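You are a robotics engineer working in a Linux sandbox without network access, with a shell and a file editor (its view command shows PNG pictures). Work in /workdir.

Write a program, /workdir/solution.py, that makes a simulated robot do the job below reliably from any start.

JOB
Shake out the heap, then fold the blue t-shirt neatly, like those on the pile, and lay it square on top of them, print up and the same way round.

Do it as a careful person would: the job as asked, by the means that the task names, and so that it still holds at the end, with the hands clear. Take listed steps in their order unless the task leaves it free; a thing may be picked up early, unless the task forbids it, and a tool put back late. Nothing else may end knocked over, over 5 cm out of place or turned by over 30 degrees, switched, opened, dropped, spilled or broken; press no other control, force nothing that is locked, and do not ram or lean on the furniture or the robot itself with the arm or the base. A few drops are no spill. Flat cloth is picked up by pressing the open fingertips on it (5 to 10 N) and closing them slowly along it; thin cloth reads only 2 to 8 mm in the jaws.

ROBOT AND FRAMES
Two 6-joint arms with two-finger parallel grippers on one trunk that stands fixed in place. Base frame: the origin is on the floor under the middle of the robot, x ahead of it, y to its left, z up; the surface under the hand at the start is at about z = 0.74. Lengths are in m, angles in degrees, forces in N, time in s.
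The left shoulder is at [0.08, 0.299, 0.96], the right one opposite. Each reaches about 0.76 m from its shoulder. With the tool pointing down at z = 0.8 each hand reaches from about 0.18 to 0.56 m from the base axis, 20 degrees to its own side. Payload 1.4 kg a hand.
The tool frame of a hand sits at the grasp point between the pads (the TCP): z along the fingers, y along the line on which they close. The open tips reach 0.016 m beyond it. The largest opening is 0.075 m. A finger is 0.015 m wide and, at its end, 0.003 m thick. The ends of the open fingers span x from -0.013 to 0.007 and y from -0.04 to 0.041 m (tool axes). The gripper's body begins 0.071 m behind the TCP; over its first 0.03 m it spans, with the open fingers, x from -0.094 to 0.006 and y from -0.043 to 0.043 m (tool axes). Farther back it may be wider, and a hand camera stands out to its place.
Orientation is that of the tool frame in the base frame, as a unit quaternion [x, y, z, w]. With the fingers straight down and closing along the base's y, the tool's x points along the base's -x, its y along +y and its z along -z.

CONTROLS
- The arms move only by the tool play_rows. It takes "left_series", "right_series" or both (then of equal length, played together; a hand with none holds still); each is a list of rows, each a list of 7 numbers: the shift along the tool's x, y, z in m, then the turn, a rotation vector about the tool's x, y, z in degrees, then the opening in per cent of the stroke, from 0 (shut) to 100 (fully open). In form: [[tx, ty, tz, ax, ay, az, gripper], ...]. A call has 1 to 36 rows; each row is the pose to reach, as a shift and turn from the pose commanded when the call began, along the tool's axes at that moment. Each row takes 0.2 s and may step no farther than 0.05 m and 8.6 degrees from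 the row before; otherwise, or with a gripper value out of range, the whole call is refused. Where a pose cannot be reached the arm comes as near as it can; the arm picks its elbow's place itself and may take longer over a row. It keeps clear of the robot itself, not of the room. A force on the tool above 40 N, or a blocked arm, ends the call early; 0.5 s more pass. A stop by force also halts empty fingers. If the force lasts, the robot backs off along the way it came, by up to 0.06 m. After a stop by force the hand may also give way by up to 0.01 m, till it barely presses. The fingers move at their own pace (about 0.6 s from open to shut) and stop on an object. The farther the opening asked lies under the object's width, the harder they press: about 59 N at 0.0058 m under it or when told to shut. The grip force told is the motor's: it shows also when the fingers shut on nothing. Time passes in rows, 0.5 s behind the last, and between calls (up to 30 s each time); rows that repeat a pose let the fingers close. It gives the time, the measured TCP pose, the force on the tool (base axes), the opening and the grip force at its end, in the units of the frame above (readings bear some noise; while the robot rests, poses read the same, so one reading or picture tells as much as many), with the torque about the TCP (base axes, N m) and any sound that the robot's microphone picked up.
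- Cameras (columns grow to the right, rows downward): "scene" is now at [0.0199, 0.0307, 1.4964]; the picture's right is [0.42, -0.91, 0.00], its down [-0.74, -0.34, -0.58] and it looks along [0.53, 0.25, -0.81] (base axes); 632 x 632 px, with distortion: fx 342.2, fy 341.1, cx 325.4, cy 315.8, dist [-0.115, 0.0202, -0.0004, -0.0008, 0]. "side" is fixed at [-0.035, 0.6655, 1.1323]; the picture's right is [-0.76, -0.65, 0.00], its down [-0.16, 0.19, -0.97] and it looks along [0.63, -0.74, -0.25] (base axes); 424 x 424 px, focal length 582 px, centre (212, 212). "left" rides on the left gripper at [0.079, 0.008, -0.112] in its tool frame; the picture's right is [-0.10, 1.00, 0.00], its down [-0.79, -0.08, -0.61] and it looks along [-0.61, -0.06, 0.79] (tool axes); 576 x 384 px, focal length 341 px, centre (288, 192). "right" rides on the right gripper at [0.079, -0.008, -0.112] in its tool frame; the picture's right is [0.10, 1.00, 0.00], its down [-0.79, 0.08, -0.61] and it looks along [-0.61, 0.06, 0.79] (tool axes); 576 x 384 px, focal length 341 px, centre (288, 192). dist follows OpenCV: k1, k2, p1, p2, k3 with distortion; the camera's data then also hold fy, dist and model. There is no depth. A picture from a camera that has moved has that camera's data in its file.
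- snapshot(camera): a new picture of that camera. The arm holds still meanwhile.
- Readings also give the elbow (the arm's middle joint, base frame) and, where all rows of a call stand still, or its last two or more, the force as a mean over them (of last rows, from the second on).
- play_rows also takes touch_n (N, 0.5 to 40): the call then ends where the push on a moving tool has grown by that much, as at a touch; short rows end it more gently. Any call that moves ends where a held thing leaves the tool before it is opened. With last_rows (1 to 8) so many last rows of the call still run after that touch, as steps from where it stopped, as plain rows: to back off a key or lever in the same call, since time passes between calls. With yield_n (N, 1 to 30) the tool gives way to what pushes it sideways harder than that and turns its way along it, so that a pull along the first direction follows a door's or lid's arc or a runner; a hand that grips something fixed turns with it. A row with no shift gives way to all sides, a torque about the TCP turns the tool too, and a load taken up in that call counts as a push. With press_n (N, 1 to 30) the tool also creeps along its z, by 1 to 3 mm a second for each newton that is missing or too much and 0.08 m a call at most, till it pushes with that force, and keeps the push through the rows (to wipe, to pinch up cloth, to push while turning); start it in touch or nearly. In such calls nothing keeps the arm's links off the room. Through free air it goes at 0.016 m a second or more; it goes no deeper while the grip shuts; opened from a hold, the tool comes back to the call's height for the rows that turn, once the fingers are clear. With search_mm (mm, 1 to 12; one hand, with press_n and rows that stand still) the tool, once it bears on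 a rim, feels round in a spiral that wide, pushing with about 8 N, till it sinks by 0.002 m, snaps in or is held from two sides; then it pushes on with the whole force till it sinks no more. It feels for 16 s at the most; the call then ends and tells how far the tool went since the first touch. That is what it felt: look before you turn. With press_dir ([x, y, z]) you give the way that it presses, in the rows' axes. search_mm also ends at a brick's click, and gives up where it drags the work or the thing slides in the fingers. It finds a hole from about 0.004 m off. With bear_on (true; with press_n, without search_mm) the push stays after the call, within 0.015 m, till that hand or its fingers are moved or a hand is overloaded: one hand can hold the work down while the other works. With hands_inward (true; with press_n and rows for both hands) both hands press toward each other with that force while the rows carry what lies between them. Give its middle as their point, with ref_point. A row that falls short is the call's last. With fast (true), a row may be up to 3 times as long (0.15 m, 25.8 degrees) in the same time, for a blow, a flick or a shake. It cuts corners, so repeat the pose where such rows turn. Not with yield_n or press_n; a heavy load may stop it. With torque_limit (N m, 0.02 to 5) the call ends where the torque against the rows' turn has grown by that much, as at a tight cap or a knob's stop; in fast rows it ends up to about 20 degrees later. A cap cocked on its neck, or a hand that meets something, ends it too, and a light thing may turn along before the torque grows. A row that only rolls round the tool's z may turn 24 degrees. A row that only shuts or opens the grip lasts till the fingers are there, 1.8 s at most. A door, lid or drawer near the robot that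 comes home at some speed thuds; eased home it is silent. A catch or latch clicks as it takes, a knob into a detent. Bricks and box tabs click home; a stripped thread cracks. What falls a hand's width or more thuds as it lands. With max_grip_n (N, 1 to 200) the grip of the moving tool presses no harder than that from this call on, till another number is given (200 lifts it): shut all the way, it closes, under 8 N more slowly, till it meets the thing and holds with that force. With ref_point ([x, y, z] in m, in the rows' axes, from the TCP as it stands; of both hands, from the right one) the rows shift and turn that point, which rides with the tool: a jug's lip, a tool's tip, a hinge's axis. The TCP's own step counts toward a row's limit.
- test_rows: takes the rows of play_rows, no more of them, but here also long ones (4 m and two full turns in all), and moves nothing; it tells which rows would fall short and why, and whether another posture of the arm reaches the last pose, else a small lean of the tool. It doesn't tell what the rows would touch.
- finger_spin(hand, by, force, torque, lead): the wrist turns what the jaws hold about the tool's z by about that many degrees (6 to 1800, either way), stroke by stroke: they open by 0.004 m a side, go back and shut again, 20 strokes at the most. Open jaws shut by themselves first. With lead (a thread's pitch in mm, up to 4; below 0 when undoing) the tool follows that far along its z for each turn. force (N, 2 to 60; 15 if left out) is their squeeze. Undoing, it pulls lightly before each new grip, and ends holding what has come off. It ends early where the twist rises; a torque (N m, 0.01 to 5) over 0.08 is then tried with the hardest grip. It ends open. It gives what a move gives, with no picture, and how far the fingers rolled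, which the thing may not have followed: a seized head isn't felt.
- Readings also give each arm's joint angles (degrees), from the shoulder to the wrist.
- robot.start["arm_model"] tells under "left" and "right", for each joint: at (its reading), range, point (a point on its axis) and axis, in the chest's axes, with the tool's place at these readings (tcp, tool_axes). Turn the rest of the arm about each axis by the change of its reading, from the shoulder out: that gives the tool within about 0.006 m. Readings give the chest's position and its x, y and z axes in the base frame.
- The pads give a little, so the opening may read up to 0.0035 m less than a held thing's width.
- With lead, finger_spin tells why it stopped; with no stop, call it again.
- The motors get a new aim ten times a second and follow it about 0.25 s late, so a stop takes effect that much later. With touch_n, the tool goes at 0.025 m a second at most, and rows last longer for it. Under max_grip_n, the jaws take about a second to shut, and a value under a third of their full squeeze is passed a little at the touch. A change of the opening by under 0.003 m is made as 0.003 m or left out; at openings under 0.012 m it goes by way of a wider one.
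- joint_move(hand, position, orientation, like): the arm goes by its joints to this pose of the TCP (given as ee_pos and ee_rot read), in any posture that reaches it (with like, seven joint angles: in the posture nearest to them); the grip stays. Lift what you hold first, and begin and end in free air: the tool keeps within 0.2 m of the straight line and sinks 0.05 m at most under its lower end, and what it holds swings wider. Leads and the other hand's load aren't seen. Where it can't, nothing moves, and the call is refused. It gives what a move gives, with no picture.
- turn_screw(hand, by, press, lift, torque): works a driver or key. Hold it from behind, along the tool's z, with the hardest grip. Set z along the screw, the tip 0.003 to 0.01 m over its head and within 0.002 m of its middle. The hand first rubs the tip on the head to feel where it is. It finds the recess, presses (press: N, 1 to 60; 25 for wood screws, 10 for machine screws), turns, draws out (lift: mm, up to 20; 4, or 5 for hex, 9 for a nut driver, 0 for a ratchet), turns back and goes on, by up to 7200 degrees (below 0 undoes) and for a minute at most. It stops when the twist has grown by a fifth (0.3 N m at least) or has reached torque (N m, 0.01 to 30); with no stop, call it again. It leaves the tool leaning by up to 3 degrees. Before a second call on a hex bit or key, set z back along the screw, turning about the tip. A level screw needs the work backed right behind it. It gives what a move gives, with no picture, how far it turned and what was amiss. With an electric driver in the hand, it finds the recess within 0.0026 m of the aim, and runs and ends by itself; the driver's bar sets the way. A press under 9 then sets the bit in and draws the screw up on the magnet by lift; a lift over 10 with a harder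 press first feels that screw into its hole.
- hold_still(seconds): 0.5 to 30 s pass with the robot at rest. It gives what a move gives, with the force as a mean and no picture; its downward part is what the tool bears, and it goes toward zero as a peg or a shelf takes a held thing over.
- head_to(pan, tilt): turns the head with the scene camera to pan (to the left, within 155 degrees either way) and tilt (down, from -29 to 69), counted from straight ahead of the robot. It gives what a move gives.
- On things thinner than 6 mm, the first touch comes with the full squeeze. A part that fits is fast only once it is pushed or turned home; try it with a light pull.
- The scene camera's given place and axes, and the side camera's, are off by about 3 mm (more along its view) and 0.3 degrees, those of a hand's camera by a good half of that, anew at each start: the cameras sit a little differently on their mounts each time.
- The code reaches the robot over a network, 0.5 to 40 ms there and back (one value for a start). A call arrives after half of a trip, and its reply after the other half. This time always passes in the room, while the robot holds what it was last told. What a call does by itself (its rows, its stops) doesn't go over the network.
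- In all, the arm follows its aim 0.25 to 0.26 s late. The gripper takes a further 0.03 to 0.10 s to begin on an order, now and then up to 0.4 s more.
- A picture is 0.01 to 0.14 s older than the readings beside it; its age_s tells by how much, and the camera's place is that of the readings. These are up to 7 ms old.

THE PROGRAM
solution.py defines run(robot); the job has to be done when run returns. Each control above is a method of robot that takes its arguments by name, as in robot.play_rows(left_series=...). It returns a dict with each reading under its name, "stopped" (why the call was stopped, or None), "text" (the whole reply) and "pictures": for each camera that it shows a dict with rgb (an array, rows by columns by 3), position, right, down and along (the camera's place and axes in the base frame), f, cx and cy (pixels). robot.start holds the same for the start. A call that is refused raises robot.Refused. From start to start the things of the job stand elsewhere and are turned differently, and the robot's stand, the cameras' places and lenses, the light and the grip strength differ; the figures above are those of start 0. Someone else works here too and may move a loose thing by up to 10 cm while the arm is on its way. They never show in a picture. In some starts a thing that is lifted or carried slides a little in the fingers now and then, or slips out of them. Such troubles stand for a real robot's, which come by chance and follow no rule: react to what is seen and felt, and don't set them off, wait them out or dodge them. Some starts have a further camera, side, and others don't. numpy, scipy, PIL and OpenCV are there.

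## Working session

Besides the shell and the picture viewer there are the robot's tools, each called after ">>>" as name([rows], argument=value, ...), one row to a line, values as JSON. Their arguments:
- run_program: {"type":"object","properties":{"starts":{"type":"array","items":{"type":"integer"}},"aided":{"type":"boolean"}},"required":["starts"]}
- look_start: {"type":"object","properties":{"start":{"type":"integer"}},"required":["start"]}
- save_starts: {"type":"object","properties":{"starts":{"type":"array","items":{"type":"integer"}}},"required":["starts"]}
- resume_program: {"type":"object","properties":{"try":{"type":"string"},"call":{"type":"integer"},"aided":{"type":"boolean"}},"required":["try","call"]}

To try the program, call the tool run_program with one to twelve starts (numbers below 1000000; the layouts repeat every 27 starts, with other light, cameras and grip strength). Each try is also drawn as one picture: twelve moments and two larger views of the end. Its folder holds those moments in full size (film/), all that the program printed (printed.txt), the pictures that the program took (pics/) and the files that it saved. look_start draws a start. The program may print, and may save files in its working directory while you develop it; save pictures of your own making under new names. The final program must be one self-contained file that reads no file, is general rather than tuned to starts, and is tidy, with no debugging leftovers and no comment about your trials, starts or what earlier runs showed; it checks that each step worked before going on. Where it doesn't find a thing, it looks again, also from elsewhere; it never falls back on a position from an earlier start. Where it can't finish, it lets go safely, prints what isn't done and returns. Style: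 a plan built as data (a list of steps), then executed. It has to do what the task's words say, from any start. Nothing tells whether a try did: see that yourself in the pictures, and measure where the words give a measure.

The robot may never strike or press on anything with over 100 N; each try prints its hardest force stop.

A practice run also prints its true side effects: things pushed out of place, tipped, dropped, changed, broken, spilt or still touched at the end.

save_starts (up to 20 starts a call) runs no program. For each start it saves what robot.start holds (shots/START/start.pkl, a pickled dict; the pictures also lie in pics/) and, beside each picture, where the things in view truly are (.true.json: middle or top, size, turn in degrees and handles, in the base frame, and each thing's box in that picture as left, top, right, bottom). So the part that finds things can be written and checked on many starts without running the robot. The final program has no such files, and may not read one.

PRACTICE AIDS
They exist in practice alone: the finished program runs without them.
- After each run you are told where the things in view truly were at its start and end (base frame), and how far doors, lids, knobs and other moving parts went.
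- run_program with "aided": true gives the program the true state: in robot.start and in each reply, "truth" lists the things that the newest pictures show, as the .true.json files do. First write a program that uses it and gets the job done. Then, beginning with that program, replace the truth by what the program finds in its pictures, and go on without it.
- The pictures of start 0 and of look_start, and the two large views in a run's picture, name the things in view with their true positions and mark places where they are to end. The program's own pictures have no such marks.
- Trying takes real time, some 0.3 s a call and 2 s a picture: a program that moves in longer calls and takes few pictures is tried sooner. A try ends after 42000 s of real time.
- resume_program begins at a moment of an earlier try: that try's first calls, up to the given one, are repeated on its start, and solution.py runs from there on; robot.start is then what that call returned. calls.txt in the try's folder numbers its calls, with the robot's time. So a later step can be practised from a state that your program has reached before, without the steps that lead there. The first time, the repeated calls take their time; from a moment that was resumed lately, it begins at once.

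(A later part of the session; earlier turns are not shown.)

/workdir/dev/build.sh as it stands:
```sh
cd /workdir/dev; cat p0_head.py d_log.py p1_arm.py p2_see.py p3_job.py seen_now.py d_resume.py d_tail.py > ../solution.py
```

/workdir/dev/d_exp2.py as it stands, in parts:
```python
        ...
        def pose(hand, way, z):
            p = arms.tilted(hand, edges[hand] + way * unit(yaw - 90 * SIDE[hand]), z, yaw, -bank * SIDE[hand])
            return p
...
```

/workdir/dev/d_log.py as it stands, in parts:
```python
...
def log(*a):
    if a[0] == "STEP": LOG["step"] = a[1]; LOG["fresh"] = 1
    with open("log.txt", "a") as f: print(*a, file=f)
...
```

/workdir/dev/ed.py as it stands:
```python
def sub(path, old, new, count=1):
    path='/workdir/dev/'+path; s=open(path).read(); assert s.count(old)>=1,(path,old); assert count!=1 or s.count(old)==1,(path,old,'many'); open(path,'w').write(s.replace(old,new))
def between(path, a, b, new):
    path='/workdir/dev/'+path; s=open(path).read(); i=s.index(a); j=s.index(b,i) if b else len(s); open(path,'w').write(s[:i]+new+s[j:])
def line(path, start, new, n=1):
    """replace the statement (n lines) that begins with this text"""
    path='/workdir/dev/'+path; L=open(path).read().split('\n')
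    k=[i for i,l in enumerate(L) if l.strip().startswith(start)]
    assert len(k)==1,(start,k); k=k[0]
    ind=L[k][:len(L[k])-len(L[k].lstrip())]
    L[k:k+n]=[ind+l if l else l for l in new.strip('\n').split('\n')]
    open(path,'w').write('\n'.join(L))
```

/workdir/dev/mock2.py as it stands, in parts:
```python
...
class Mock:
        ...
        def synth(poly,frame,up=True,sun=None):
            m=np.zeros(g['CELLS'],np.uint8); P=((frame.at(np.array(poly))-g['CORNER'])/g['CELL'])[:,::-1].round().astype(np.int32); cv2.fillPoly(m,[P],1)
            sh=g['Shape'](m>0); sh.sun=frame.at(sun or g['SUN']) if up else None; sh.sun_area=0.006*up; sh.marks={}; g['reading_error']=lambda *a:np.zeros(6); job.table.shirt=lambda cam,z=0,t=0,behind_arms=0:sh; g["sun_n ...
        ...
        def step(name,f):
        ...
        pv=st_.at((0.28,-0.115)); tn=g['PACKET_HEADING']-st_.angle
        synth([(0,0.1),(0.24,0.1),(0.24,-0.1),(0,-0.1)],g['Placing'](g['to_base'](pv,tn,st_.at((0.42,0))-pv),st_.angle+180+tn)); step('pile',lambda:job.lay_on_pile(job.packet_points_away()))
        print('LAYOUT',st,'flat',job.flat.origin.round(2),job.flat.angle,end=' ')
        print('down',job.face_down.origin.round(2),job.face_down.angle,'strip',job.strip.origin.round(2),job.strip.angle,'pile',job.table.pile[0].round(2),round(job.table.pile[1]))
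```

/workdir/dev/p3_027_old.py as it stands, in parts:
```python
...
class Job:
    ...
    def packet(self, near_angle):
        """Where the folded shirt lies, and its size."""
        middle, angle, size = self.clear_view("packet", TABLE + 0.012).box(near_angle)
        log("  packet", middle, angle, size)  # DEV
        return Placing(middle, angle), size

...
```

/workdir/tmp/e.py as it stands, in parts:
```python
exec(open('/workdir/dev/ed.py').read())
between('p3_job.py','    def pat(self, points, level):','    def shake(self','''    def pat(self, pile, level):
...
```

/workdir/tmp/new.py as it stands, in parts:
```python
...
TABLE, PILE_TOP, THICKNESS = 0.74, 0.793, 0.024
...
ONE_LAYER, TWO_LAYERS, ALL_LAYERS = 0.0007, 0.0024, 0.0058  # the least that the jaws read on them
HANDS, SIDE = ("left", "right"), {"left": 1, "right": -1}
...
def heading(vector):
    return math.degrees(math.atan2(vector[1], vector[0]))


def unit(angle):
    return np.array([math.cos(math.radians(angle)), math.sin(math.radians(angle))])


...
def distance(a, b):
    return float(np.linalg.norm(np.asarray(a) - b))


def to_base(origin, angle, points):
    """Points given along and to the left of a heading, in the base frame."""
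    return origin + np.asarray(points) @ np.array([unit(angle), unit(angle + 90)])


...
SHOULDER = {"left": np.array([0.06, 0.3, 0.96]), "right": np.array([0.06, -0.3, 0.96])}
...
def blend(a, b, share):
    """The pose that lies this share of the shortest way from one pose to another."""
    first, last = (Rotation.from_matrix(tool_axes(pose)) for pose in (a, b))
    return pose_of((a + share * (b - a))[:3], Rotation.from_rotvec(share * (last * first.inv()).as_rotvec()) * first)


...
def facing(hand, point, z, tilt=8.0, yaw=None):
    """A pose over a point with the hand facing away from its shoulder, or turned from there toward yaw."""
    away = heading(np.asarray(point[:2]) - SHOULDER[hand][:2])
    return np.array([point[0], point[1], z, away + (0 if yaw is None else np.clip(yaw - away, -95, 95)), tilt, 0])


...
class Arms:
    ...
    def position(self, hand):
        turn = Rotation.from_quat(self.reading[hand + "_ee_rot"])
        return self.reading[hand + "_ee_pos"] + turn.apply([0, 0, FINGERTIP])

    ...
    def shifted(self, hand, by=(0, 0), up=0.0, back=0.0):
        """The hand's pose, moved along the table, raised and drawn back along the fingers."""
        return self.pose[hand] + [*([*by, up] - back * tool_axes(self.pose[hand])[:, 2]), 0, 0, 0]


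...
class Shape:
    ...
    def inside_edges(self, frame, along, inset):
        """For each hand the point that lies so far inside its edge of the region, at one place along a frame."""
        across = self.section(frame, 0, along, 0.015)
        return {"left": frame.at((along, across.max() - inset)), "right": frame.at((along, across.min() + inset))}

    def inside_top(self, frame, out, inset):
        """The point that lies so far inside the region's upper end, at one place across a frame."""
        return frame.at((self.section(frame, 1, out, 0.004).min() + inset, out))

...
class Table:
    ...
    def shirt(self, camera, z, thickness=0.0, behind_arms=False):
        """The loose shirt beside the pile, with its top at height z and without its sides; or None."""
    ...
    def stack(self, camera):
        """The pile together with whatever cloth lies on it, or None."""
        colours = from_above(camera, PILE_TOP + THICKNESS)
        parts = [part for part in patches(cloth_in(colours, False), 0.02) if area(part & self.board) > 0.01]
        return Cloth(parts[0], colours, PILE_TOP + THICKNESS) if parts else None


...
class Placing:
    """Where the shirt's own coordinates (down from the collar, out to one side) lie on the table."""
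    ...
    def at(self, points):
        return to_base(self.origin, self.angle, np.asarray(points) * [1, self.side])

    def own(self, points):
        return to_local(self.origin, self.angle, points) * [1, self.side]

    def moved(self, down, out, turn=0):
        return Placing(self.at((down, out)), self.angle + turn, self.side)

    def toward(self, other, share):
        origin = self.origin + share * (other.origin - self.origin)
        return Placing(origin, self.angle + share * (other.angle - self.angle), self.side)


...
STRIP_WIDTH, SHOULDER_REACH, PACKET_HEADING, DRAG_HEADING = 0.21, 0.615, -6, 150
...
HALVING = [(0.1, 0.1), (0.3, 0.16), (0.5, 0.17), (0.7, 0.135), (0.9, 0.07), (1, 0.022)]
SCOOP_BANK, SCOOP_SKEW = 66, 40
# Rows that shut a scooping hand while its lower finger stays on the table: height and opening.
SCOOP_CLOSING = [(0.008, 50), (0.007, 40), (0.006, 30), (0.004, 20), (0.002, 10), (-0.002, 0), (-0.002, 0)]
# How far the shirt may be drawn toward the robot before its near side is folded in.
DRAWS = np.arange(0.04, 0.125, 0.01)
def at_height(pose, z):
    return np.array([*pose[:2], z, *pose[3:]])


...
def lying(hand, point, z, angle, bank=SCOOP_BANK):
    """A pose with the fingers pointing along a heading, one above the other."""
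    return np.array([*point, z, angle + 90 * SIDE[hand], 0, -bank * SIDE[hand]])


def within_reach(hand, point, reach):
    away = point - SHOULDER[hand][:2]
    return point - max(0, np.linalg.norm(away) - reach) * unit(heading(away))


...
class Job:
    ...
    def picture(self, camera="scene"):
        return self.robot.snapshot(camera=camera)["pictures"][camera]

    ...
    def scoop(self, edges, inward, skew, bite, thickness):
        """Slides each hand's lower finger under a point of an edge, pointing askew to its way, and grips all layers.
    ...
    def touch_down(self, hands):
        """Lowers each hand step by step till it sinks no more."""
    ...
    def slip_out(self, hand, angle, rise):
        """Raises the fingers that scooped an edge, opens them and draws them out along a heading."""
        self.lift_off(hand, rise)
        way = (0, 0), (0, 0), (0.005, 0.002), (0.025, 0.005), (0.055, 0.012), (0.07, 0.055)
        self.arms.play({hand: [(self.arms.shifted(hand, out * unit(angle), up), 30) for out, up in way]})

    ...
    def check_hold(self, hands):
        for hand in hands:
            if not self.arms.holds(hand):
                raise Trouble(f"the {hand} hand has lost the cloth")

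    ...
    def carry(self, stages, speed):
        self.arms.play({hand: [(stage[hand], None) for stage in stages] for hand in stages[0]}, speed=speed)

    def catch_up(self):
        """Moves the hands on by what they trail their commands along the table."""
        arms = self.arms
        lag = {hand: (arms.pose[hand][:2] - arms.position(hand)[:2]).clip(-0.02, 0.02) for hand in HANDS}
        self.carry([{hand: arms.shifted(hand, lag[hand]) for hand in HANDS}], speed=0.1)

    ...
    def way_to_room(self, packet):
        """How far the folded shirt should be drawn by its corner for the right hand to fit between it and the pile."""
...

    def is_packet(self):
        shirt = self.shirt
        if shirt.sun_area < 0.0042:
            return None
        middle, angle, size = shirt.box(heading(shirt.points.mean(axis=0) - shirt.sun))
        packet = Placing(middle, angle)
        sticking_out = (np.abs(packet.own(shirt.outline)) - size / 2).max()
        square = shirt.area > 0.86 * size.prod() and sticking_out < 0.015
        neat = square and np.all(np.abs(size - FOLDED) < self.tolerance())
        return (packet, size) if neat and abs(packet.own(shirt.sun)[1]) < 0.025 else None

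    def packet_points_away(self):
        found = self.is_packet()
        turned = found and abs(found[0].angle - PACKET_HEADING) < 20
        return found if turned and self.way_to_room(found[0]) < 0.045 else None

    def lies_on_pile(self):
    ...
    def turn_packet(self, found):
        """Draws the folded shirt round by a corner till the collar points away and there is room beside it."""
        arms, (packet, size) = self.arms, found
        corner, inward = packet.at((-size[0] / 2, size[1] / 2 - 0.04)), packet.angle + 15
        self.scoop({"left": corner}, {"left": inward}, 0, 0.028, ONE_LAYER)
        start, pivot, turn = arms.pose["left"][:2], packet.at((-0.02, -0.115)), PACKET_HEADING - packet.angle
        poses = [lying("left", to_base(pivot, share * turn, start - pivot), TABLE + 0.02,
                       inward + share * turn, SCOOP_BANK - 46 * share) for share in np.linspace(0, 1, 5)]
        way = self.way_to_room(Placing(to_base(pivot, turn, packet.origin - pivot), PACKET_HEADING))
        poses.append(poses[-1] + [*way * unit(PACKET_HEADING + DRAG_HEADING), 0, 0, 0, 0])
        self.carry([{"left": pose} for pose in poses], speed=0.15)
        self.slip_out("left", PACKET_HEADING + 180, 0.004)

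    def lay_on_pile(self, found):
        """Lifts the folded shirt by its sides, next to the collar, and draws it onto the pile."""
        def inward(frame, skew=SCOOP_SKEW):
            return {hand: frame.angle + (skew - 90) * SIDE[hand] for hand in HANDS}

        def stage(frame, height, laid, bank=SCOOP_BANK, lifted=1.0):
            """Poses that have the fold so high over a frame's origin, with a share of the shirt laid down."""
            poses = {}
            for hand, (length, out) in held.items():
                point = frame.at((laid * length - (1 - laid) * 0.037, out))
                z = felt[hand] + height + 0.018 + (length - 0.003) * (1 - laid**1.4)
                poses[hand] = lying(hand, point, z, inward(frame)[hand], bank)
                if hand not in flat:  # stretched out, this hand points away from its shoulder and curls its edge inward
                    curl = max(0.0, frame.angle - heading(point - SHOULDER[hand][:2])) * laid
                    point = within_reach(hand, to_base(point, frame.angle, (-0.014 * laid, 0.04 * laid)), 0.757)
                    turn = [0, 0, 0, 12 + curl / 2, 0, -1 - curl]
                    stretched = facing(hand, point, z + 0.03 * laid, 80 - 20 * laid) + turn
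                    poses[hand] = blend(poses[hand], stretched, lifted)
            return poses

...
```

```bash
cd /workdir && cp dev/p3_job.py dev/p3_076_old.py && python3 - <<'E'
exec(open('/workdir/dev/ed.py').read())
f='p3_job.py'
sub(f,"SCOOP_BANK, SCOOP_SKEW = 66, 40\n","SCOOP_BANK, SCOOP_SKEW = 66, 40\n# For a pile at the end of the arms' reach: the folded shirt's heading, and from it, those of the hands at its fold.\nFAR_HEADING, AT_FOLD = 45, {\"left\": -88, \"right\": -25}\n")
sub(f,'''        found = self.is_packet()
        turned = found''','''        found = self.is_packet()
        if found and self.pile_is_far():
            return found if abs(found[0].angle - FAR_HEADING) < 18 else None
        turned = found''')
sub(f,'''    def is_packet(self):''','''    def pile_is_far(self):
        """Whether the right hand cannot hold the shirt by its side on the pile."""
        return distance(to_base(*self.table.pile, (0.064, -0.09)), SHOULDER["right"][:2]) > 0.68

    def is_packet(self):''')
sub(f,'''        arms, (packet, size) = self.arms, found
        corner, inward = packet.at((-size[0] / 2, size[1] / 2 - 0.04)), packet.angle + 15
''','''        arms, (packet, size) = self.arms, found
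        if self.pile_is_far() and packet.angle > PACKET_HEADING - 20 and self.way_to_room(packet) < 0.045:
            return self.turn_farther(packet, size)
        corner, inward = packet.at((-size[0] / 2, size[1] / 2 - 0.04)), packet.angle + 15
''')
sub(f,'''    def lay_on_pile(self, found):
        """Lifts the folded shirt by its sides, next to the collar, and draws it onto the pile."""
''','''    def turn_farther(self, packet, size):
        """Draws the fold's right end round till the fold faces the right arm."""
        corner, inward = self.shirt.inside_edges(packet, 0.04 - size[0] / 2, 0)["right"], packet.angle + 90
        felt, _ = self.scoop({"right": corner}, {"right": inward}, SCOOP_SKEW, 0.032, ONE_LAYER)
        start, pivot, turn = self.arms.pose["right"][:2], packet.at((0.1, 0)), FAR_HEADING + 3 - packet.angle
        self.carry([{"right": lying("right", to_base(pivot, share * turn, start - pivot), felt["right"] + 0.02,
                                    inward - SCOOP_SKEW + share * turn, SCOOP_BANK - 16 * share)}
                    for share in np.linspace(0, 1, 5)], speed=0.15)
        self.picture("draped")  # DEV
        self.slip_out("right", FAR_HEADING - 115, 0.004)

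    def lay_on_pile(self, found):
        (self.lay_by_fold if self.pile_is_far() else self.lay_by_sides)(found)

    def lay_by_fold(self, found):
        """Lifts the folded shirt by its fold, sets its collar on the pile's far edge and lowers it backward."""
        def stage(frame, height, laid):
            """Poses that have the shirt so high over a frame, with a share of it laid down."""
            ahead, up = (length - 0.02) * (1 - laid), height + 0.018 + (length - 0.015) * (1 - laid**1.4)
            return {hand: lying(hand, frame.at(point + [ahead, 0]), felt[hand] + up, frame.angle + AT_FOLD[hand],
                                80 - 8 * laid) for hand, point in held.items()}

        arms, (packet, size), rise, pile = self.arms, found, PILE_TOP - TABLE, Placing(*self.table.pile)
        edges = {"left": self.shirt.inside_edges(packet, 0.03 - size[0] / 2, 0)["left"],
                 "right": self.shirt.inside_top(packet, -0.022, 0)}
        felt, _ = self.scoop(edges, {hand: packet.angle + AT_FOLD[hand] for hand in HANDS}, 0, 0.036, TWO_LAYERS)
        taut = {hand: at_height(arms.shifted(hand, 0.006 * unit(packet.angle + 90 * SIDE[hand])), felt[hand] + 0.016)
                for hand in HANDS}
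        self.carry([taut, taut], speed=0.2)
        self.picture("scooped")  # DEV
        held = {hand: packet.own(arms.position(hand)[:2]) for hand in HANDS}
        length = size[0] / 2 - np.mean([point[0] for point in held.values()])
        log("  held", held, felt, length)  # DEV
        self.carry([stage(packet, 0, laid) for laid in (1, 0.7, 0.4)] + [stage(packet.moved(-0.05, 0), rise + 0.03, 0)], speed=0.2)
        self.bare_pile, self.sun_due = self.table.stack(self.view), pile.at(packet.own(self.shirt.sun))
        self.carry([stage(packet.moved(-0.05, 0).toward(pile, share), rise + 0.03, 0) for share in (0.33, 0.67, 0.9, 1, 1)], speed=0.2)
        self.check_hold(HANDS)
        self.picture("hanging")  # DEV
        self.picture("hanging", "left")  # DEV
        self.carry([stage(pile, rise + 0.012 * laid, laid) for laid in np.linspace(0, 1, 7)], speed=0.18)
        self.catch_up()
        self.carry([{hand: arms.shifted(hand, up=-0.025) for hand in HANDS}], speed=0.1)
        self.touch_down(HANDS)
        self.picture("placed held")  # DEV
        for hand in reversed(HANDS):
            self.slip_out(hand, pile.angle + AT_FOLD[hand] + 180, 0.012)

    def lay_by_sides(self, found):
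        """Lifts the folded shirt by its sides, next to the collar, and draws it onto the pile."""
''')
s=open('/workdir/dev/mock2.py').read()
s=s.replace("st_.angle+180+tn)); step('pile',lambda:job.lay_on_pile(job.packet_points_away()))","""st_.angle+180+tn))
        if job.pile_is_far():
            P=g['Placing']((0.459+float(os.environ.get('DX',0)),0.163+float(os.environ.get('DY',0))),-8); R=[(0,0.1),(0.24,0.1),(0.24,-0.1),(0,-0.1)]
            synth(R,P.moved(0.12,0,180)); step('turn2',lambda:job.turn_packet(job.is_packet()))
            synth(R,P.moved(0.1,0,53).moved(0.02,0,180))
        step('pile',lambda:job.lay_on_pile(job.packet_points_away()))""")
open('/workdir/dev/mock2.py','w').write(s)
E
grep -n "def way_to_room" -A10 dev/p3_job.py; grep -n "def follow" -A12 dev/p3_job.py; sh dev/build.sh; python3 dev/mock2.py 13,15,23 turn2 pile 2>&1 | cut -c1-260 | sed 's/.*half ok/../'
```

```text
498:    def way_to_room(self, packet):
499-        """How far the folded shirt should be drawn by its corner for the right hand to fit between it and the pile."""
500-        for way in np.arange(0, 0.085, 0.01):
501-            drawn = packet.moved(*way * unit(DRAG_HEADING))
502-            room = np.linalg.norm((np.abs(to_local(*self.table.pile, drawn.at((0.07, -0.26)))) - FOLDED / 2).clip(0))
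503-            if room > 0.04 or drawn.origin[0] < 0.415:
504-                break
505-        return way
506-
507-    def grown_pile(self):
508-        """The pile with the cloth that has been added to it, or None."""
512:    def follow(self, template, guess):
513-        """Where a part of the shirt's outline has got to, seen past the arms that hold it."""
514-        shirt = self.table.shirt(self.picture("drawn"), TABLE + 0.007, behind_arms=True)
515-        if shirt is None:
516-            raise Trouble("the shirt is not in sight")
517-        return template.follow(shirt, guess)[1]
518-
519-    # ------------------------------------------------------------ checks
520-    # Each check returns what the next step needs, or nothing.
521-
522-    def tolerance(self):
523-        """How far a measured size or edge may be off. It widens with each folding, as a camera may err to one side."""
524-        return 0.022 + 0.002 * min(self.halvings, 4)
.. 23s cpu0.5 d0 a30 g35 | turn ok 19s cpu0.2 d0 a15 g35 | turn2 ok 20s cpu0.2 d0 a18 g35 | 
    r [  0.36   0.07   0.71 -48.     0.    66.  ] [ 0.  0.  0.  0. -6. -6.] 0.361
    r [  0.36   0.08   0.71 -48.     0.    66.  ] [ 0.  0.  0.  0. -6. -6.] 0.358
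    r [ 0.49 -0.03  0.72  8.    0.   50.  ] [  0.   0.   0.   0.   6. -12.] 0.470
    r [ 0.5  -0.06  0.73  8.    6.   38.  ] [ 0.  0.  0. -6.  6. -6.] 0.463
    r [ 0.51 -0.08  0.74  8.    6.   38.  ] [  0.   0.   0. -12.  12.  -6.] 0.468
pile ok 45s cpu7.8 d30 a72 g12 | 
    l [  0.34   0.09   0.86  47.24   0.   -66.  ] [ 0.  0.  0. -6. -6.  0.] 0.096
    l [  0.34   0.09   0.8   47.24   0.   -66.  ] [ 0.  0.  0. -6.  0. 12.] 0.093
    l [  0.34   0.09   0.79  47.24   0.   -66.  ] [  0.   0.   0.  -6. -12.   6.] 0.097
    l [  0.34   0.09   0.78  47.24   0.   -66.  ] [  0.   0.   0. -12. -12.   0.] 0.099
    l [  0.34   0.09   0.77  47.24   0.   -66.  ] [  0.   0.   0. -12. -12.   0.] 0.099
    l [  0.34   0.09   0.76  47.24   0.   -66.  ] [  0.   0.   0. -12. -12.   0.] 0.099
    l [  0.34   0.09   0.76  47.24   0.   -66.  ] [  0.   0.   0. -12. -12.   0.] 0.099
    l [  0.35   0.09   0.71  47.24   0.   -66.  ] [ 0.  0.  0.  0. -6. 12.] 0.091
    r [  0.42  -0.02   0.71 -69.76   0.    66.  ] [ 0.  0.  0.  0. -6. -6.] 0.091
    l [  0.36   0.08   0.71  47.24   0.   -66.  ] [ 0.  0.  0. -6. -6.  6.] 0.077
    l [  0.36   0.07   0.71  47.24   0.   -66.  ] [ 0.  0.  0. -6. -6.  6.] 0.070
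    l [  0.37   0.07   0.71  47.24   0.   -66.  ] [ 0.  0.  0. -6. -6.  6.] 0.063
    l [  0.38   0.06   0.71  47.24   0.   -66.  ] [ 0.  0.  0. -6. -6.  6.] 0.044
    l [  0.38   0.06   0.71  47.24   0.   -66.  ] [ 0.  0.  0. -6. -6.  6.] 0.044
    l [  0.38   0.06   0.71  47.24   0.   -66.  ] [ 0.  0.  0. -6.  0.  6.] 0.051
    l [  0.38   0.06   0.71  47.24   0.   -66.  ] [ 0.  0.  0. -6.  0.  6.] 0.051
    l [  0.38   0.06   0.71  47.24   0.   -66.  ] [ 0.  0.  0. -6. -6.  6.] 0.042
    l [  0.38   0.06   0.7   47.24   0.   -66.  ] [ 0.  0.  0. -6. -6.  6.] 0.042
    l [  0.38   0.06   0.7   47.24   0.   -66.  ] [ 0.  0.  0. -6. -6.  6.] 0.042
    l [  0.38   0.06   0.7   47.24   0.   -66.  ] [ 0.  0.  0. -6. -6.  6.] 0.042
    l [  0.38   0.06   0.7   47.24   0.   -66.  ] [ 0.  0.  0. -6. -6.  6.] 0.042
    l [  0.37   0.06   0.72  47.24   0.   -72.  ] [ 0.  0.  0. -6.  0. 12.] 0.051
    r [  0.82  -0.09   1.   -70.35   0.    80.  ] [ -0.006  -0.002   0.    -30.    -12.      0.   ] 0.015
    r [  0.81  -0.09   1.   -94.34  -9.6   80.  ] [0.    0.    0.015 0.    0.    0.   ] 0.028
    r [  0.82  -0.09   1.   -70.35   0.    80.  ] [ -0.006  -0.002   0.    -30.    -12.      0.   ] 0.015
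    l [  0.74  -0.01   0.97  46.65   0.   -80.  ] [0.   0.   0.03 6.   0.   0.  ] 0.016
    r [  0.82  -0.09   0.97 -70.35   0.    80.  ] [ 0.  0.  0. 36. 54.  0.] 0.016
    r [  0.81  -0.09   0.99 -94.85  -6.5   80.  ] [ 0.  0.  0. -6. -6.  0.] 0.013
    r [  0.82  -0.09   0.99 -89.35  -1.    80.  ] [  0.   0.   0. -12. -12.   0.] 0.012
    l [  0.74  -0.01   1.    48.15   4.5  -80.  ] [0.   0.   0.03 0.   0.   0.  ] 0.034
    r [  0.82  -0.09   0.99 -83.85   4.5   80.  ] [ 0.  0.  0. 54. 48.  0.] 0.034
    l [  0.74  -0.01   1.    48.65   4.   -80.  ] [0.   0.   0.03 0.   0.   0.  ] 0.033
    r [  0.82  -0.09   0.99 -78.35  10.    80.  ] [ 0.  0.  0. 42. 36.  0.] 0.033
    l [  0.74  -0.01   1.    49.15   3.5  -80.  ] [0.   0.   0.03 0.   0.   0.  ] 0.022
    r [  0.82  -0.09   0.98 -72.85  15.5   80.  ] [ 0.  0.  0. 24. 24.  0.] 0.022
    l [  0.74  -0.01   1.    49.65   3.   -80.  ] [0.    0.    0.015 0.    0.    0.   ] 0.028
    r [  0.82  -0.09   0.98 -67.35  21.    80.  ] [ 0.  0.  0. 36. 30.  0.] 0.028
    l [  0.74  -0.01   1.    50.15   2.5  -80.  ] [0.    0.    0.015 0.    0.    0.   ] 0.029
    r [  0.82  -0.09   0.98 -61.85  26.5   80.  ] [ 0.  0.  0. 30. 24.  0.] 0.029
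    l [  0.74  -0.01   1.    50.65   2.   -80.  ] [0.    0.    0.015 0.    0.    0.   ] 0.031
    r [  0.82  -0.09   0.98 -56.35  32.    80.  ] [ 0.  0.  0. 30. 24.  0.] 0.031
    l [  0.74  -0.01   1.    51.15   1.5  -80.  ] [0.    0.    0.015 0.    0.    0.   ] 0.032
    r [  0.82  -0.09   0.97 -50.85  37.5   80.  ] [ 0.  0.  0. 24. 18.  0.] 0.032
    l [  0.74  -0.01   1.    51.65   1.   -80.  ] [0.    0.    0.015 0.    0.    0.   ] 0.033
    r [  0.82  -0.09   0.97 -45.35  43.    80.  ] [ 0.  0.  0. 18. 12.  0.] 0.033
    l [  0.74  -0.01   1.    52.15   0.5  -80.  ] [0.    0.    0.015 0.    0.    0.   ] 0.036
    r [  0.82  -0.09   0.97 -39.85  48.5   80.  ] [ 0.  0.  0. 18. 12.  0.] 0.036
    l [  0.74  -0.02   0.99  51.98   0.   -79.85] [0.    0.    0.015 0.    0.    0.   ] 0.035
    l [  0.73  -0.02   0.99  51.31   0.   -79.7 ] [0.    0.    0.015 0.    0.    0.   ] 0.035
    l [  0.73  -0.02   0.98  50.65   0.   -79.56] [0.    0.    0.015 0.    0.    0.   ] 0.036
LAYOUT 13 flat [0.36 0.46] -72.0 down [0.43 0.44] -68.0 strip [0.36 0.38] -68.0 pile [ 0.72 -0.14] 45
.. 23s cpu0.6 d0 a30 g35 | turn ok 19s cpu0.2 d15 a18 g35 | turn2 ok 19s cpu0.3 d0 a13 g35 | 
    r [  0.36   0.07   0.71 -48.     0.    66.  ] [ 0.  0.  0.  0. -6. -6.] 0.361
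    r [  0.36   0.08   0.71 -48.     0.    66.  ] [ 0.  0.  0.  0. -6. -6.] 0.358
    r [ 0.51 -0.08  0.74  8.    0.   50.  ] [ 0.  0.  0. -6. 12.  0.] 0.503
pile ok 49s cpu11.0 d30 a87 g-2 | 
    l [  0.34   0.09   0.86  47.24   0.   -66.  ] [ 0.  0.  0. -6. -6.  0.] 0.096
    l [  0.34   0.09   0.8   47.24   0.   -66.  ] [ 0.  0.  0. -6.  0. 12.] 0.093
    l [  0.34   0.09   0.79  47.24   0.   -66.  ] [  0.   0.   0.  -6. -12.   6.] 0.097
    l [  0.34   0.09   0.78  47.24   0.   -66.  ] [  0.   0.   0. -12. -12.   0.] 0.099
    l [  0.34   0.09   0.77  47.24   0.   -66.  ] [  0.   0.   0. -12. -12.   0.] 0.099
    l [  0.34   0.09   0.76  47.24   0.   -66.  ] [  0.   0.   0. -12. -12.   0.] 0.099
    l [  0.34   0.09   0.76  47.24   0.   -66.  ] [  0.   0.   0. -12. -12.   0.] 0.099
    l [  0.35   0.09   0.71  47.24   0.   -66.  ] [ 0.  0.  0.  0. -6. 12.] 0.091
    r [  0.42  -0.02   0.71 -69.76   0.    66.  ] [ 0.  0.  0.  0. -6. -6.] 0.091
    l [  0.36   0.08   0.71  47.24   0.   -66.  ] [ 0.  0.  0. -6. -6.  6.] 0.077
    l [  0.36   0.07   0.71  47.24   0.   -66.  ] [ 0.  0.  0. -6. -6.  6.] 0.070
    l [  0.37   0.07   0.71  47.24   0.   -66.  ] [ 0.  0.  0. -6. -6.  6.] 0.063
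    l [  0.38   0.06   0.71  47.24   0.   -66.  ] [ 0.  0.  0. -6. -6.  6.] 0.044
    l [  0.38   0.06   0.71  47.24   0.   -66.  ] [ 0.  0.  0. -6. -6.  6.] 0.044
    l [  0.38   0.06   0.71  47.24   0.   -66.  ] [ 0.  0.  0. -6.  0.  6.] 0.051
    l [  0.38   0.06   0.71  47.24   0.   -66.  ] [ 0.  0.  0. -6.  0.  6.] 0.051
    l [  0.38   0.06   0.71  47.24   0.   -66.  ] [ 0.  0.  0. -6. -6.  6.] 0.042
    l [  0.38   0.06   0.7   47.24   0.   -66.  ] [ 0.  0.  0. -6. -6.  6.] 0.042
    l [  0.38   0.06   0.7   47.24   0.   -66.  ] [ 0.  0.  0. -6. -6.  6.] 0.042
    l [  0.38   0.06   0.7   47.24   0.   -66.  ] [ 0.  0.  0. -6. -6.  6.] 0.042
    l [  0.38   0.06   0.7   47.24   0.   -66.  ] [ 0.  0.  0. -6. -6.  6.] 0.042
    l [  0.37   0.06   0.72  47.24   0.   -72.  ] [ 0.  0.  0. -6.  0. 12.] 0.051
    r [  0.8   -0.07   1.   -58.25   0.    80.  ] [  0.   0.   0. -12.  12.   0.] -0.002
    l [  0.69   0.01   1.    57.77   0.   -80.  ] [ 0.  0.  0. -6. -6.  0.] 0.035
    r [  0.78  -0.05   1.   -67.23   8.    80.  ] [ 0.     0.     0.015  0.    -6.     0.   ] 0.035
    l [  0.73  -0.02   1.    60.03   0.   -80.  ] [ 0.    0.    0.03 -6.    0.    0.  ] 0.015
    r [  0.83  -0.08   1.   -56.97   0.    80.  ] [-0.017 -0.005  0.    18.    48.     0.   ] 0.015
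    l [  0.71  -0.01   1.    57.97   0.   -80.  ] [ 0.     0.     0.015  0.    -6.    12.   ] 0.019
    r [  0.81  -0.07   1.   -65.03  18.    80.  ] [ 0.  0.  0. 54. 48.  0.] 0.019
    l [  0.72  -0.01   1.01  57.18   0.   -80.  ] [ 0.     0.     0.015  6.    -6.     6.   ] 0.036
    r [  0.81  -0.07   1.   -59.82  24.    80.  ] [  0.   0.   0.  60.  60. -18.] 0.036
    l [  0.72  -0.01   1.01  56.39   0.   -80.  ] [0.    0.    0.015 0.    0.    0.   ] 0.036
    r [  0.81  -0.08   1.   -54.61  30.    80.  ] [  0.   0.   0.  48.  54. -18.] 0.036
    l [  0.73  -0.02   1.02  55.61   0.   -80.  ] [0.    0.    0.015 0.    0.    6.   ] 0.034
    r [  0.81  -0.08   1.   -49.39  36.    80.  ] [ 0.  0.  0. 42. 36. -6.] 0.034
    l [  0.73  -0.02   1.02  54.82   0.   -80.  ] [0.    0.    0.015 6.    0.    6.   ] 0.031
    r [  0.81  -0.08   1.   -44.18  42.    80.  ] [ 0.  0.  0. 24. 18.  0.] 0.031
    l [  0.73  -0.02   1.    60.03   0.   -80.  ] [ 0.    0.    0.03 -6.    0.    0.  ] 0.015
    r [  0.83  -0.08   1.   -56.97   0.    80.  ] [-0.017 -0.005  0.    18.    48.     0.   ] 0.015
    r [  0.83  -0.08   0.97 -56.97   0.    80.  ] [ -0.017  -0.005   0.    -36.    -12.      0.   ] 0.016
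    l [  0.73  -0.02   1.02  54.58   0.   -80.  ] [0.    0.    0.015 6.    0.    6.   ] 0.034
    r [  0.81  -0.09   0.99 -43.88  42.55  80.  ] [ 0.  0.  0. 24. 18.  0.] 0.034
    l [  0.73  -0.02   1.02  55.12   0.   -80.  ] [0.    0.    0.015 6.    0.    6.   ] 0.033
    r [  0.81  -0.09   0.99 -48.79  37.09  80.  ] [ 0.  0.  0. 30. 24.  0.] 0.033
    l [  0.73  -0.02   1.01  55.67   0.   -80.  ] [0.    0.    0.015 0.    0.    0.   ] 0.032
    r [  0.81  -0.09   0.99 -53.7   31.64  80.  ] [ 0.  0.  0. 36. 30.  0.] 0.032
    l [  0.73  -0.02   1.    56.21   0.   -80.  ] [ 0.     0.     0.015  0.    -6.     0.   ] 0.032
    r [  0.81  -0.09   0.99 -58.6   26.18  80.  ] [ 0.  0.  0. 42. 36.  0.] 0.032
    l [  0.73  -0.02   1.    56.76   0.   -80.  ] [ 0.     0.     0.015  0.    -6.     0.   ] 0.031
    r [  0.81  -0.09   0.98 -63.51  20.73  80.  ] [ 0.  0.  0. 48. 42.  0.] 0.031
    l [  0.73  -0.02   0.99  57.3    0.   -80.  ] [0.   0.   0.03 0.   0.   6.  ] 0.027
    r [  0.81  -0.09   0.98 -68.42  15.27  80.  ] [ 0.  0.  0. 30. 30.  0.] 0.027
    l [  0.73  -0.02   0.99  57.85   0.   -80.  ] [ 0.    0.    0.03  0.   -6.    0.  ] 0.025
    r [  0.81  -0.09   0.98 -73.33   9.82  80.  ] [ 0.  0.  0. 36. 36.  0.] 0.025
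    l [  0.73  -0.02   0.98  58.4    0.   -80.  ] [0.   0.   0.03 0.   0.   0.  ] 0.020
    r [  0.81  -0.09   0.97 -78.24   4.36  80.  ] [ 0.  0.  0. 30. 30.  0.] 0.020
    l [  0.73  -0.02   0.98  58.94   0.   -80.  ] [  0.   0.   0.   6. -12.   0.] 0.005
    l [  0.73  -0.02   0.97  59.49   0.   -80.  ] [  0.   0.   0.   6. -12.   6.] 0.007
    l [  0.72  -0.05   0.95  60.03   0.   -78.67] [  0.   0.   0. -18.   0.  -6.] 0.031
    r [  0.82  -0.11   0.95 -56.97   0.    78.67] [  0.     0.     0.03 -36.   -12.     0.  ] 0.031
    r [  0.81  -0.09   0.97 -92.97 -12.    79.56] [0.    0.    0.015 0.    6.    0.   ] 0.022
    r [  0.82  -0.1    0.98 -92.97 -12.    79.11] [ 0.     0.     0.015 -6.     0.     0.   ] 0.032
    r [  0.81  -0.11   0.97 -86.97  -9.    78.44] [0.    0.    0.015 0.    0.    0.   ] 0.042
    r [  0.81  -0.12   0.96 -80.97  -6.    78.22] [0.    0.    0.015 0.    0.    0.   ] 0.040
    r [  0.81  -0.12   0.96 -74.97  -3.    78.  ] [0.    0.    0.015 0.    0.    0.   ] 0.039
    r [  0.8   -0.13   0.95 -68.97   0.    77.78] [0.    0.    0.015 0.    0.    0.   ] 0.038
    r [  0.8   -0.13   0.94 -62.97   3.    77.56] [0.    0.    0.015 0.    0.    0.   ] 0.039
LAYOUT 15 flat [0.36 0.46] -72.0 down [0.44 0.43] -70.0 strip [0.36 0.37] -70.0 pile [ 0.74 -0.15] 58
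.. 23s cpu0.7 d6 a30 g35 | turn ok 19s cpu0.4 d15 a17 g35 | turn2 ok 18s cpu0.4 d0 a10 g35 | 
    r [  0.36   0.07   0.71 -48.     0.    66.  ] [ 0.  0.  0.  0. -6. -6.] 0.361
    r [  0.36   0.08   0.71 -48.     0.    66.  ] [ 0.  0.  0.  0. -6. -6.] 0.358
    r [ 0.49 -0.03  0.72  8.    0.   50.  ] [ 0.  0.  0. -6.  6.  6.] 0.491
pile ok 44s cpu4.8 d30 a64 g35 | 
    l [  0.34   0.09   0.86  47.24   0.   -66.  ] [ 0.  0.  0. -6. -6.  0.] 0.096
    l [  0.34   0.09   0.8   47.24   0.   -66.  ] [ 0.  0.  0. -6.  0. 12.] 0.093
    l [  0.34   0.09   0.79  47.24   0.   -66.  ] [  0.   0.   0.  -6. -12.   6.] 0.097
    l [  0.34   0.09   0.78  47.24   0.   -66.  ] [  0.   0.   0. -12. -12.   0.] 0.099
    l [  0.34   0.09   0.77  47.24   0.   -66.  ] [  0.   0.   0. -12. -12.   0.] 0.099
    l [  0.34   0.09   0.76  47.24   0.   -66.  ] [  0.   0.   0. -12. -12.   0.] 0.099
    l [  0.34   0.09   0.76  47.24   0.   -66.  ] [  0.   0.   0. -12. -12.   0.] 0.099
    l [  0.35   0.09   0.71  47.24   0.   -66.  ] [ 0.  0.  0.  0. -6. 12.] 0.091
    r [  0.42  -0.02   0.71 -69.76   0.    66.  ] [ 0.  0.  0.  0. -6. -6.] 0.091
    l [  0.36   0.08   0.71  47.24   0.   -66.  ] [ 0.  0.  0. -6. -6.  6.] 0.077
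    l [  0.36   0.07   0.71  47.24   0.   -66.  ] [ 0.  0.  0. -6. -6.  6.] 0.070
    l [  0.37   0.07   0.71  47.24   0.   -66.  ] [ 0.  0.  0. -6. -6.  6.] 0.063
    l [  0.38   0.06   0.71  47.24   0.   -66.  ] [ 0.  0.  0. -6. -6.  6.] 0.044
    l [  0.38   0.06   0.71  47.24   0.   -66.  ] [ 0.  0.  0. -6. -6.  6.] 0.044
    l [  0.38   0.06   0.71  47.24   0.   -66.  ] [ 0.  0.  0. -6.  0.  6.] 0.051
    l [  0.38   0.06   0.71  47.24   0.   -66.  ] [ 0.  0.  0. -6.  0.  6.] 0.051
    l [  0.38   0.06   0.71  47.24   0.   -66.  ] [ 0.  0.  0. -6. -6.  6.] 0.042
    l [  0.38   0.06   0.7   47.24   0.   -66.  ] [ 0.  0.  0. -6. -6.  6.] 0.042
    l [  0.38   0.06   0.7   47.24   0.   -66.  ] [ 0.  0.  0. -6. -6.  6.] 0.042
    l [  0.38   0.06   0.7   47.24   0.   -66.  ] [ 0.  0.  0. -6. -6.  6.] 0.042
    l [  0.38   0.06   0.7   47.24   0.   -66.  ] [ 0.  0.  0. -6. -6.  6.] 0.042
    l [  0.37   0.06   0.72  47.24   0.   -72.  ] [ 0.  0.  0. -6.  0. 12.] 0.051
    r [  0.81  -0.05   1.   -78.06   0.    80.  ] [-0.006 -0.002  0.    36.    42.     0.   ] 0.037
    l [  0.77   0.02   1.    38.01   0.   -80.  ] [ 0.  0.  0. 12. 12.  0.] 0.044
    r [  0.84  -0.07   1.   -78.99   0.    80.  ] [-0.029 -0.009  0.    -6.     0.     0.   ] 0.044
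    r [  0.8   -0.06   1.   -47.43  36.75  80.  ] [0. 0. 0. 6. 6. 0.] 0.039
    r [  0.8   -0.06   1.   -52.79  31.5   80.  ] [0. 0. 0. 6. 6. 0.] 0.041
    r [  0.81  -0.06   1.   -58.16  26.25  80.  ] [ 0.  0.  0. 12. 12.  0.] 0.044
    r [  0.81  -0.07   1.   -63.53  21.    80.  ] [ 0.  0.  0. 12. 12.  0.] 0.046
    r [  0.81  -0.07   1.   -68.89  15.75  80.  ] [ 0.  0.  0. 18. 18.  0.] 0.048
    r [  0.81  -0.07   1.   -74.26  10.5   80.  ] [  0.   0.   0. -18. -18.   0.] 0.052
    r [  0.81  -0.07   1.   -79.62   5.25  80.  ] [  0.   0.   0. -12. -12.   0.] 0.049
    l [  0.77   0.02   1.    38.01   0.   -80.  ] [ 0.  0.  0. 12. 12.  0.] 0.044
    r [  0.84  -0.07   1.   -78.99   0.    80.  ] [-0.029 -0.009  0.    -6.     0.     0.   ] 0.044
    l [  0.77   0.02   0.97  38.01   0.   -80.  ] [ 0.  0.  0. 12. 12.  0.] 0.049
    r [  0.84  -0.07   0.97 -78.99   0.    80.  ] [-0.023 -0.007  0.    42.    48.     0.   ] 0.049
    r [  0.81  -0.08   0.99 -79.65   5.33  80.  ] [  0.   0.   0. -12. -12.   0.] 0.045
    r [  0.81  -0.08   0.99 -74.32  10.67  80.  ] [  0.   0.   0. -18. -18.   0.] 0.046
    r [  0.81  -0.08   0.99 -68.99  16.    80.  ] [ 0.  0.  0. 12. 12.  0.] 0.045
    r [  0.81  -0.08   0.98 -63.65  21.33  80.  ] [ 0.  0.  0. 12. 12.  0.] 0.046
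    r [  0.81  -0.08   0.98 -58.32  26.67  80.  ] [ 0.  0.  0. 12. 12.  0.] 0.046
    r [  0.81  -0.08   0.98 -52.99  32.    80.  ] [0. 0. 0. 6. 6. 0.] 0.047
    r [  0.81  -0.08   0.97 -47.65  37.33  80.  ] [0. 0. 0. 6. 6. 0.] 0.048
    l [  0.74   0.     0.95  38.01   0.   -78.67] [0. 0. 0. 6. 6. 0.] 0.044
LAYOUT 23 flat [0.36 0.46] -72.0 down [0.43 0.45] -68.0 strip [0.36 0.38] -68.0 pile [ 0.73 -0.09] 36
```

```bash
cd /workdir && python3 - <<'E'
exec(open('/workdir/dev/ed.py').read())
f='p3_job.py'
sub(f,'''            ahead, up = (length - 0.02) * (1 - laid), height + 0.018 + (length - 0.015) * (1 - laid**1.4)
            return {hand: lying(hand, frame.at(point + [ahead, 0]), felt[hand] + up, frame.angle + AT_FOLD[hand],
                                80 - 8 * laid) for hand, point in held.items()}
''','''            ahead, up = (length - 0.02) * (1 - laid), height + 0.018 + (length - 0.018) * (1 - laid**1.3)
            return {hand: stretched(hand, frame.at(point + [ahead, 0]), felt[hand] + up, frame.angle + AT_FOLD[hand])
                    for hand, point in held.items()}
''')
sub(f,'''def within_reach(hand''','''def stretched(hand, point, z, angle):
    """A lying pose as near to a point as the arm reaches, and as near to a heading as the spare reach allows."""
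    away, reach = point - SHOULDER[hand][:2], 0.772 - 1.2 * (z - 0.9)**2
    most = 450 * max(0, reach - np.linalg.norm(away))
    return lying(hand, within_reach(hand, point, reach), z, np.clip(angle, *heading(away) + most * np.array([-1, 1])), 76)


def within_reach(hand''')
sub(f,'''                    stretched = facing(hand, point, z + 0.03 * laid, 80 - 20 * laid) + turn
                    poses[hand] = blend(poses[hand], stretched, lifted)''','''                    poses[hand] = blend(poses[hand], facing(hand, point, z + 0.03 * laid, 80 - 20 * laid) + turn, lifted)''')
sub(f,'inside_edges(packet, 0.03 - size[0] / 2, 0)["left"]','inside_edges(packet, 0.04 - size[0] / 2, 0)["left"]')
sub(f,'inside_top(packet, -0.022, 0)','inside_top(packet, -0.026, 0)')
sub(f,'0, 0.036, TWO_LAYERS)','0, 0.034, TWO_LAYERS)')
E
sh dev/build.sh; python3 dev/mock2.py 13,15,23 pile 2>&1 | cut -c1-260 | sed 's/.*half ok/../' | grep -v "\[  0.3[0-9] "
```

```text
.. 23s cpu0.3 d0 a30 g35 | turn ok 19s cpu0.1 d0 a15 g35 | turn2 ok 20s cpu0.1 d0 a18 g35 | pile ok 35s cpu0.4 d0 a15 g35 | 
    r [  0.46  -0.02   0.72 -69.76   0.    76.  ] [  0.   0.   0.   0.   0. -12.] 0.064
    l [  0.42   0.11   0.79  47.24   0.   -76.  ] [ 0.  0.  0. -6.  0.  6.] 0.061
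LAYOUT 13 flat [0.36 0.46] -72.0 down [0.43 0.44] -68.0 strip [0.36 0.38] -68.0 pile [ 0.72 -0.14] 45
.. 23s cpu0.3 d0 a30 g35 | turn ok 19s cpu0.1 d15 a18 g35 | turn2 ok 19s cpu0.2 d0 a13 g35 | pile ok 35s cpu0.4 d15 a15 g32 | 
    r [  0.46  -0.02   0.72 -69.76   0.    76.  ] [  0.   0.   0.   0.   0. -12.] 0.064
    l [  0.42   0.11   0.79  47.24   0.   -76.  ] [ 0.  0.  0. -6.  0.  6.] 0.061
    r [  0.81  -0.12   0.94 -76.25   0.    76.  ] [0.    0.    0.015 0.    0.    0.   ] 0.032
LAYOUT 15 flat [0.36 0.46] -72.0 down [0.44 0.43] -70.0 strip [0.36 0.37] -70.0 pile [ 0.74 -0.15] 58
.. 23s cpu0.4 d6 a30 g35 | turn ok 19s cpu0.2 d15 a17 g35 | turn2 ok 18s cpu0.2 d0 a10 g35 | pile ok 35s cpu0.5 d0 a15 g33 | 
    r [  0.46  -0.02   0.72 -69.76   0.    76.  ] [  0.   0.   0.   0.   0. -12.] 0.064
    l [  0.42   0.11   0.79  47.24   0.   -76.  ] [ 0.  0.  0. -6.  0.  6.] 0.061
LAYOUT 23 flat [0.36 0.46] -72.0 down [0.43 0.45] -68.0 strip [0.36 0.38] -68.0 pile [ 0.73 -0.09] 36
```

>>> resume_program(try="076_start364", call=96, aided=true)

```text
start 364: the program ran to its end; ended at 218 s after 35 calls; force stops 3, the hardest at 40 N; side effects: none; picture: runs/077_start364/film.png
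truly, at the start (base frame, m): blue t-shirt middle [0.383, 0.284, 0.777], its own corners (two of the hem, then the upper outer ends) [[0.423, 0.341, 0.742], [0.412, 0.288, 0.742], [0.312, 0.199, 0.741], [0.348, 0.339, 0.745]], the middle of its top edge [0.355, 0.265, 0.797], 17% lying open; shirt board middle [0.71, -0.143, 0.746], turned -46.0 degrees; folded blue t-shirt middle [0.71, -0.136, 0.762], turned -47.0 degrees; folded blue t-shirt middle [0.719, -0.136, 0.783], turned -44.0 degrees
truly, at the end (base frame, m): blue t-shirt middle [0.433, 0.119, 0.752], its own corners (two of the hem, then the upper outer ends) [[0.537, 0.166, 0.75], [0.521, 0.091, 0.753], [0.432, 0.142, 0.752], [0.459, 0.061, 0.754]], the middle of its top edge [0.561, 0.088, 0.742], 30% lying open
177 s: find the pile and the shirt
179 s: turn it round
Could not turn it round: stopped in row 6 (right hand): the force on the tool passed its limit at 40 N (the readings are from after the stop); the commanded pose is now the measured one.
193 s: turn it round
Could not turn it round: stopped in row 5 (right hand): the force on the tool passed its limit at 40 N (the readings are from after the stop); the commanded pose is now the measured one.
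206 s: turn it round
Could not turn it round: stopped in row 4 (right hand): the force on the tool passed its limit at 40 N (the readings are from after the stop); the commanded pose is now the measured one.
218 s: spread the shirt
```

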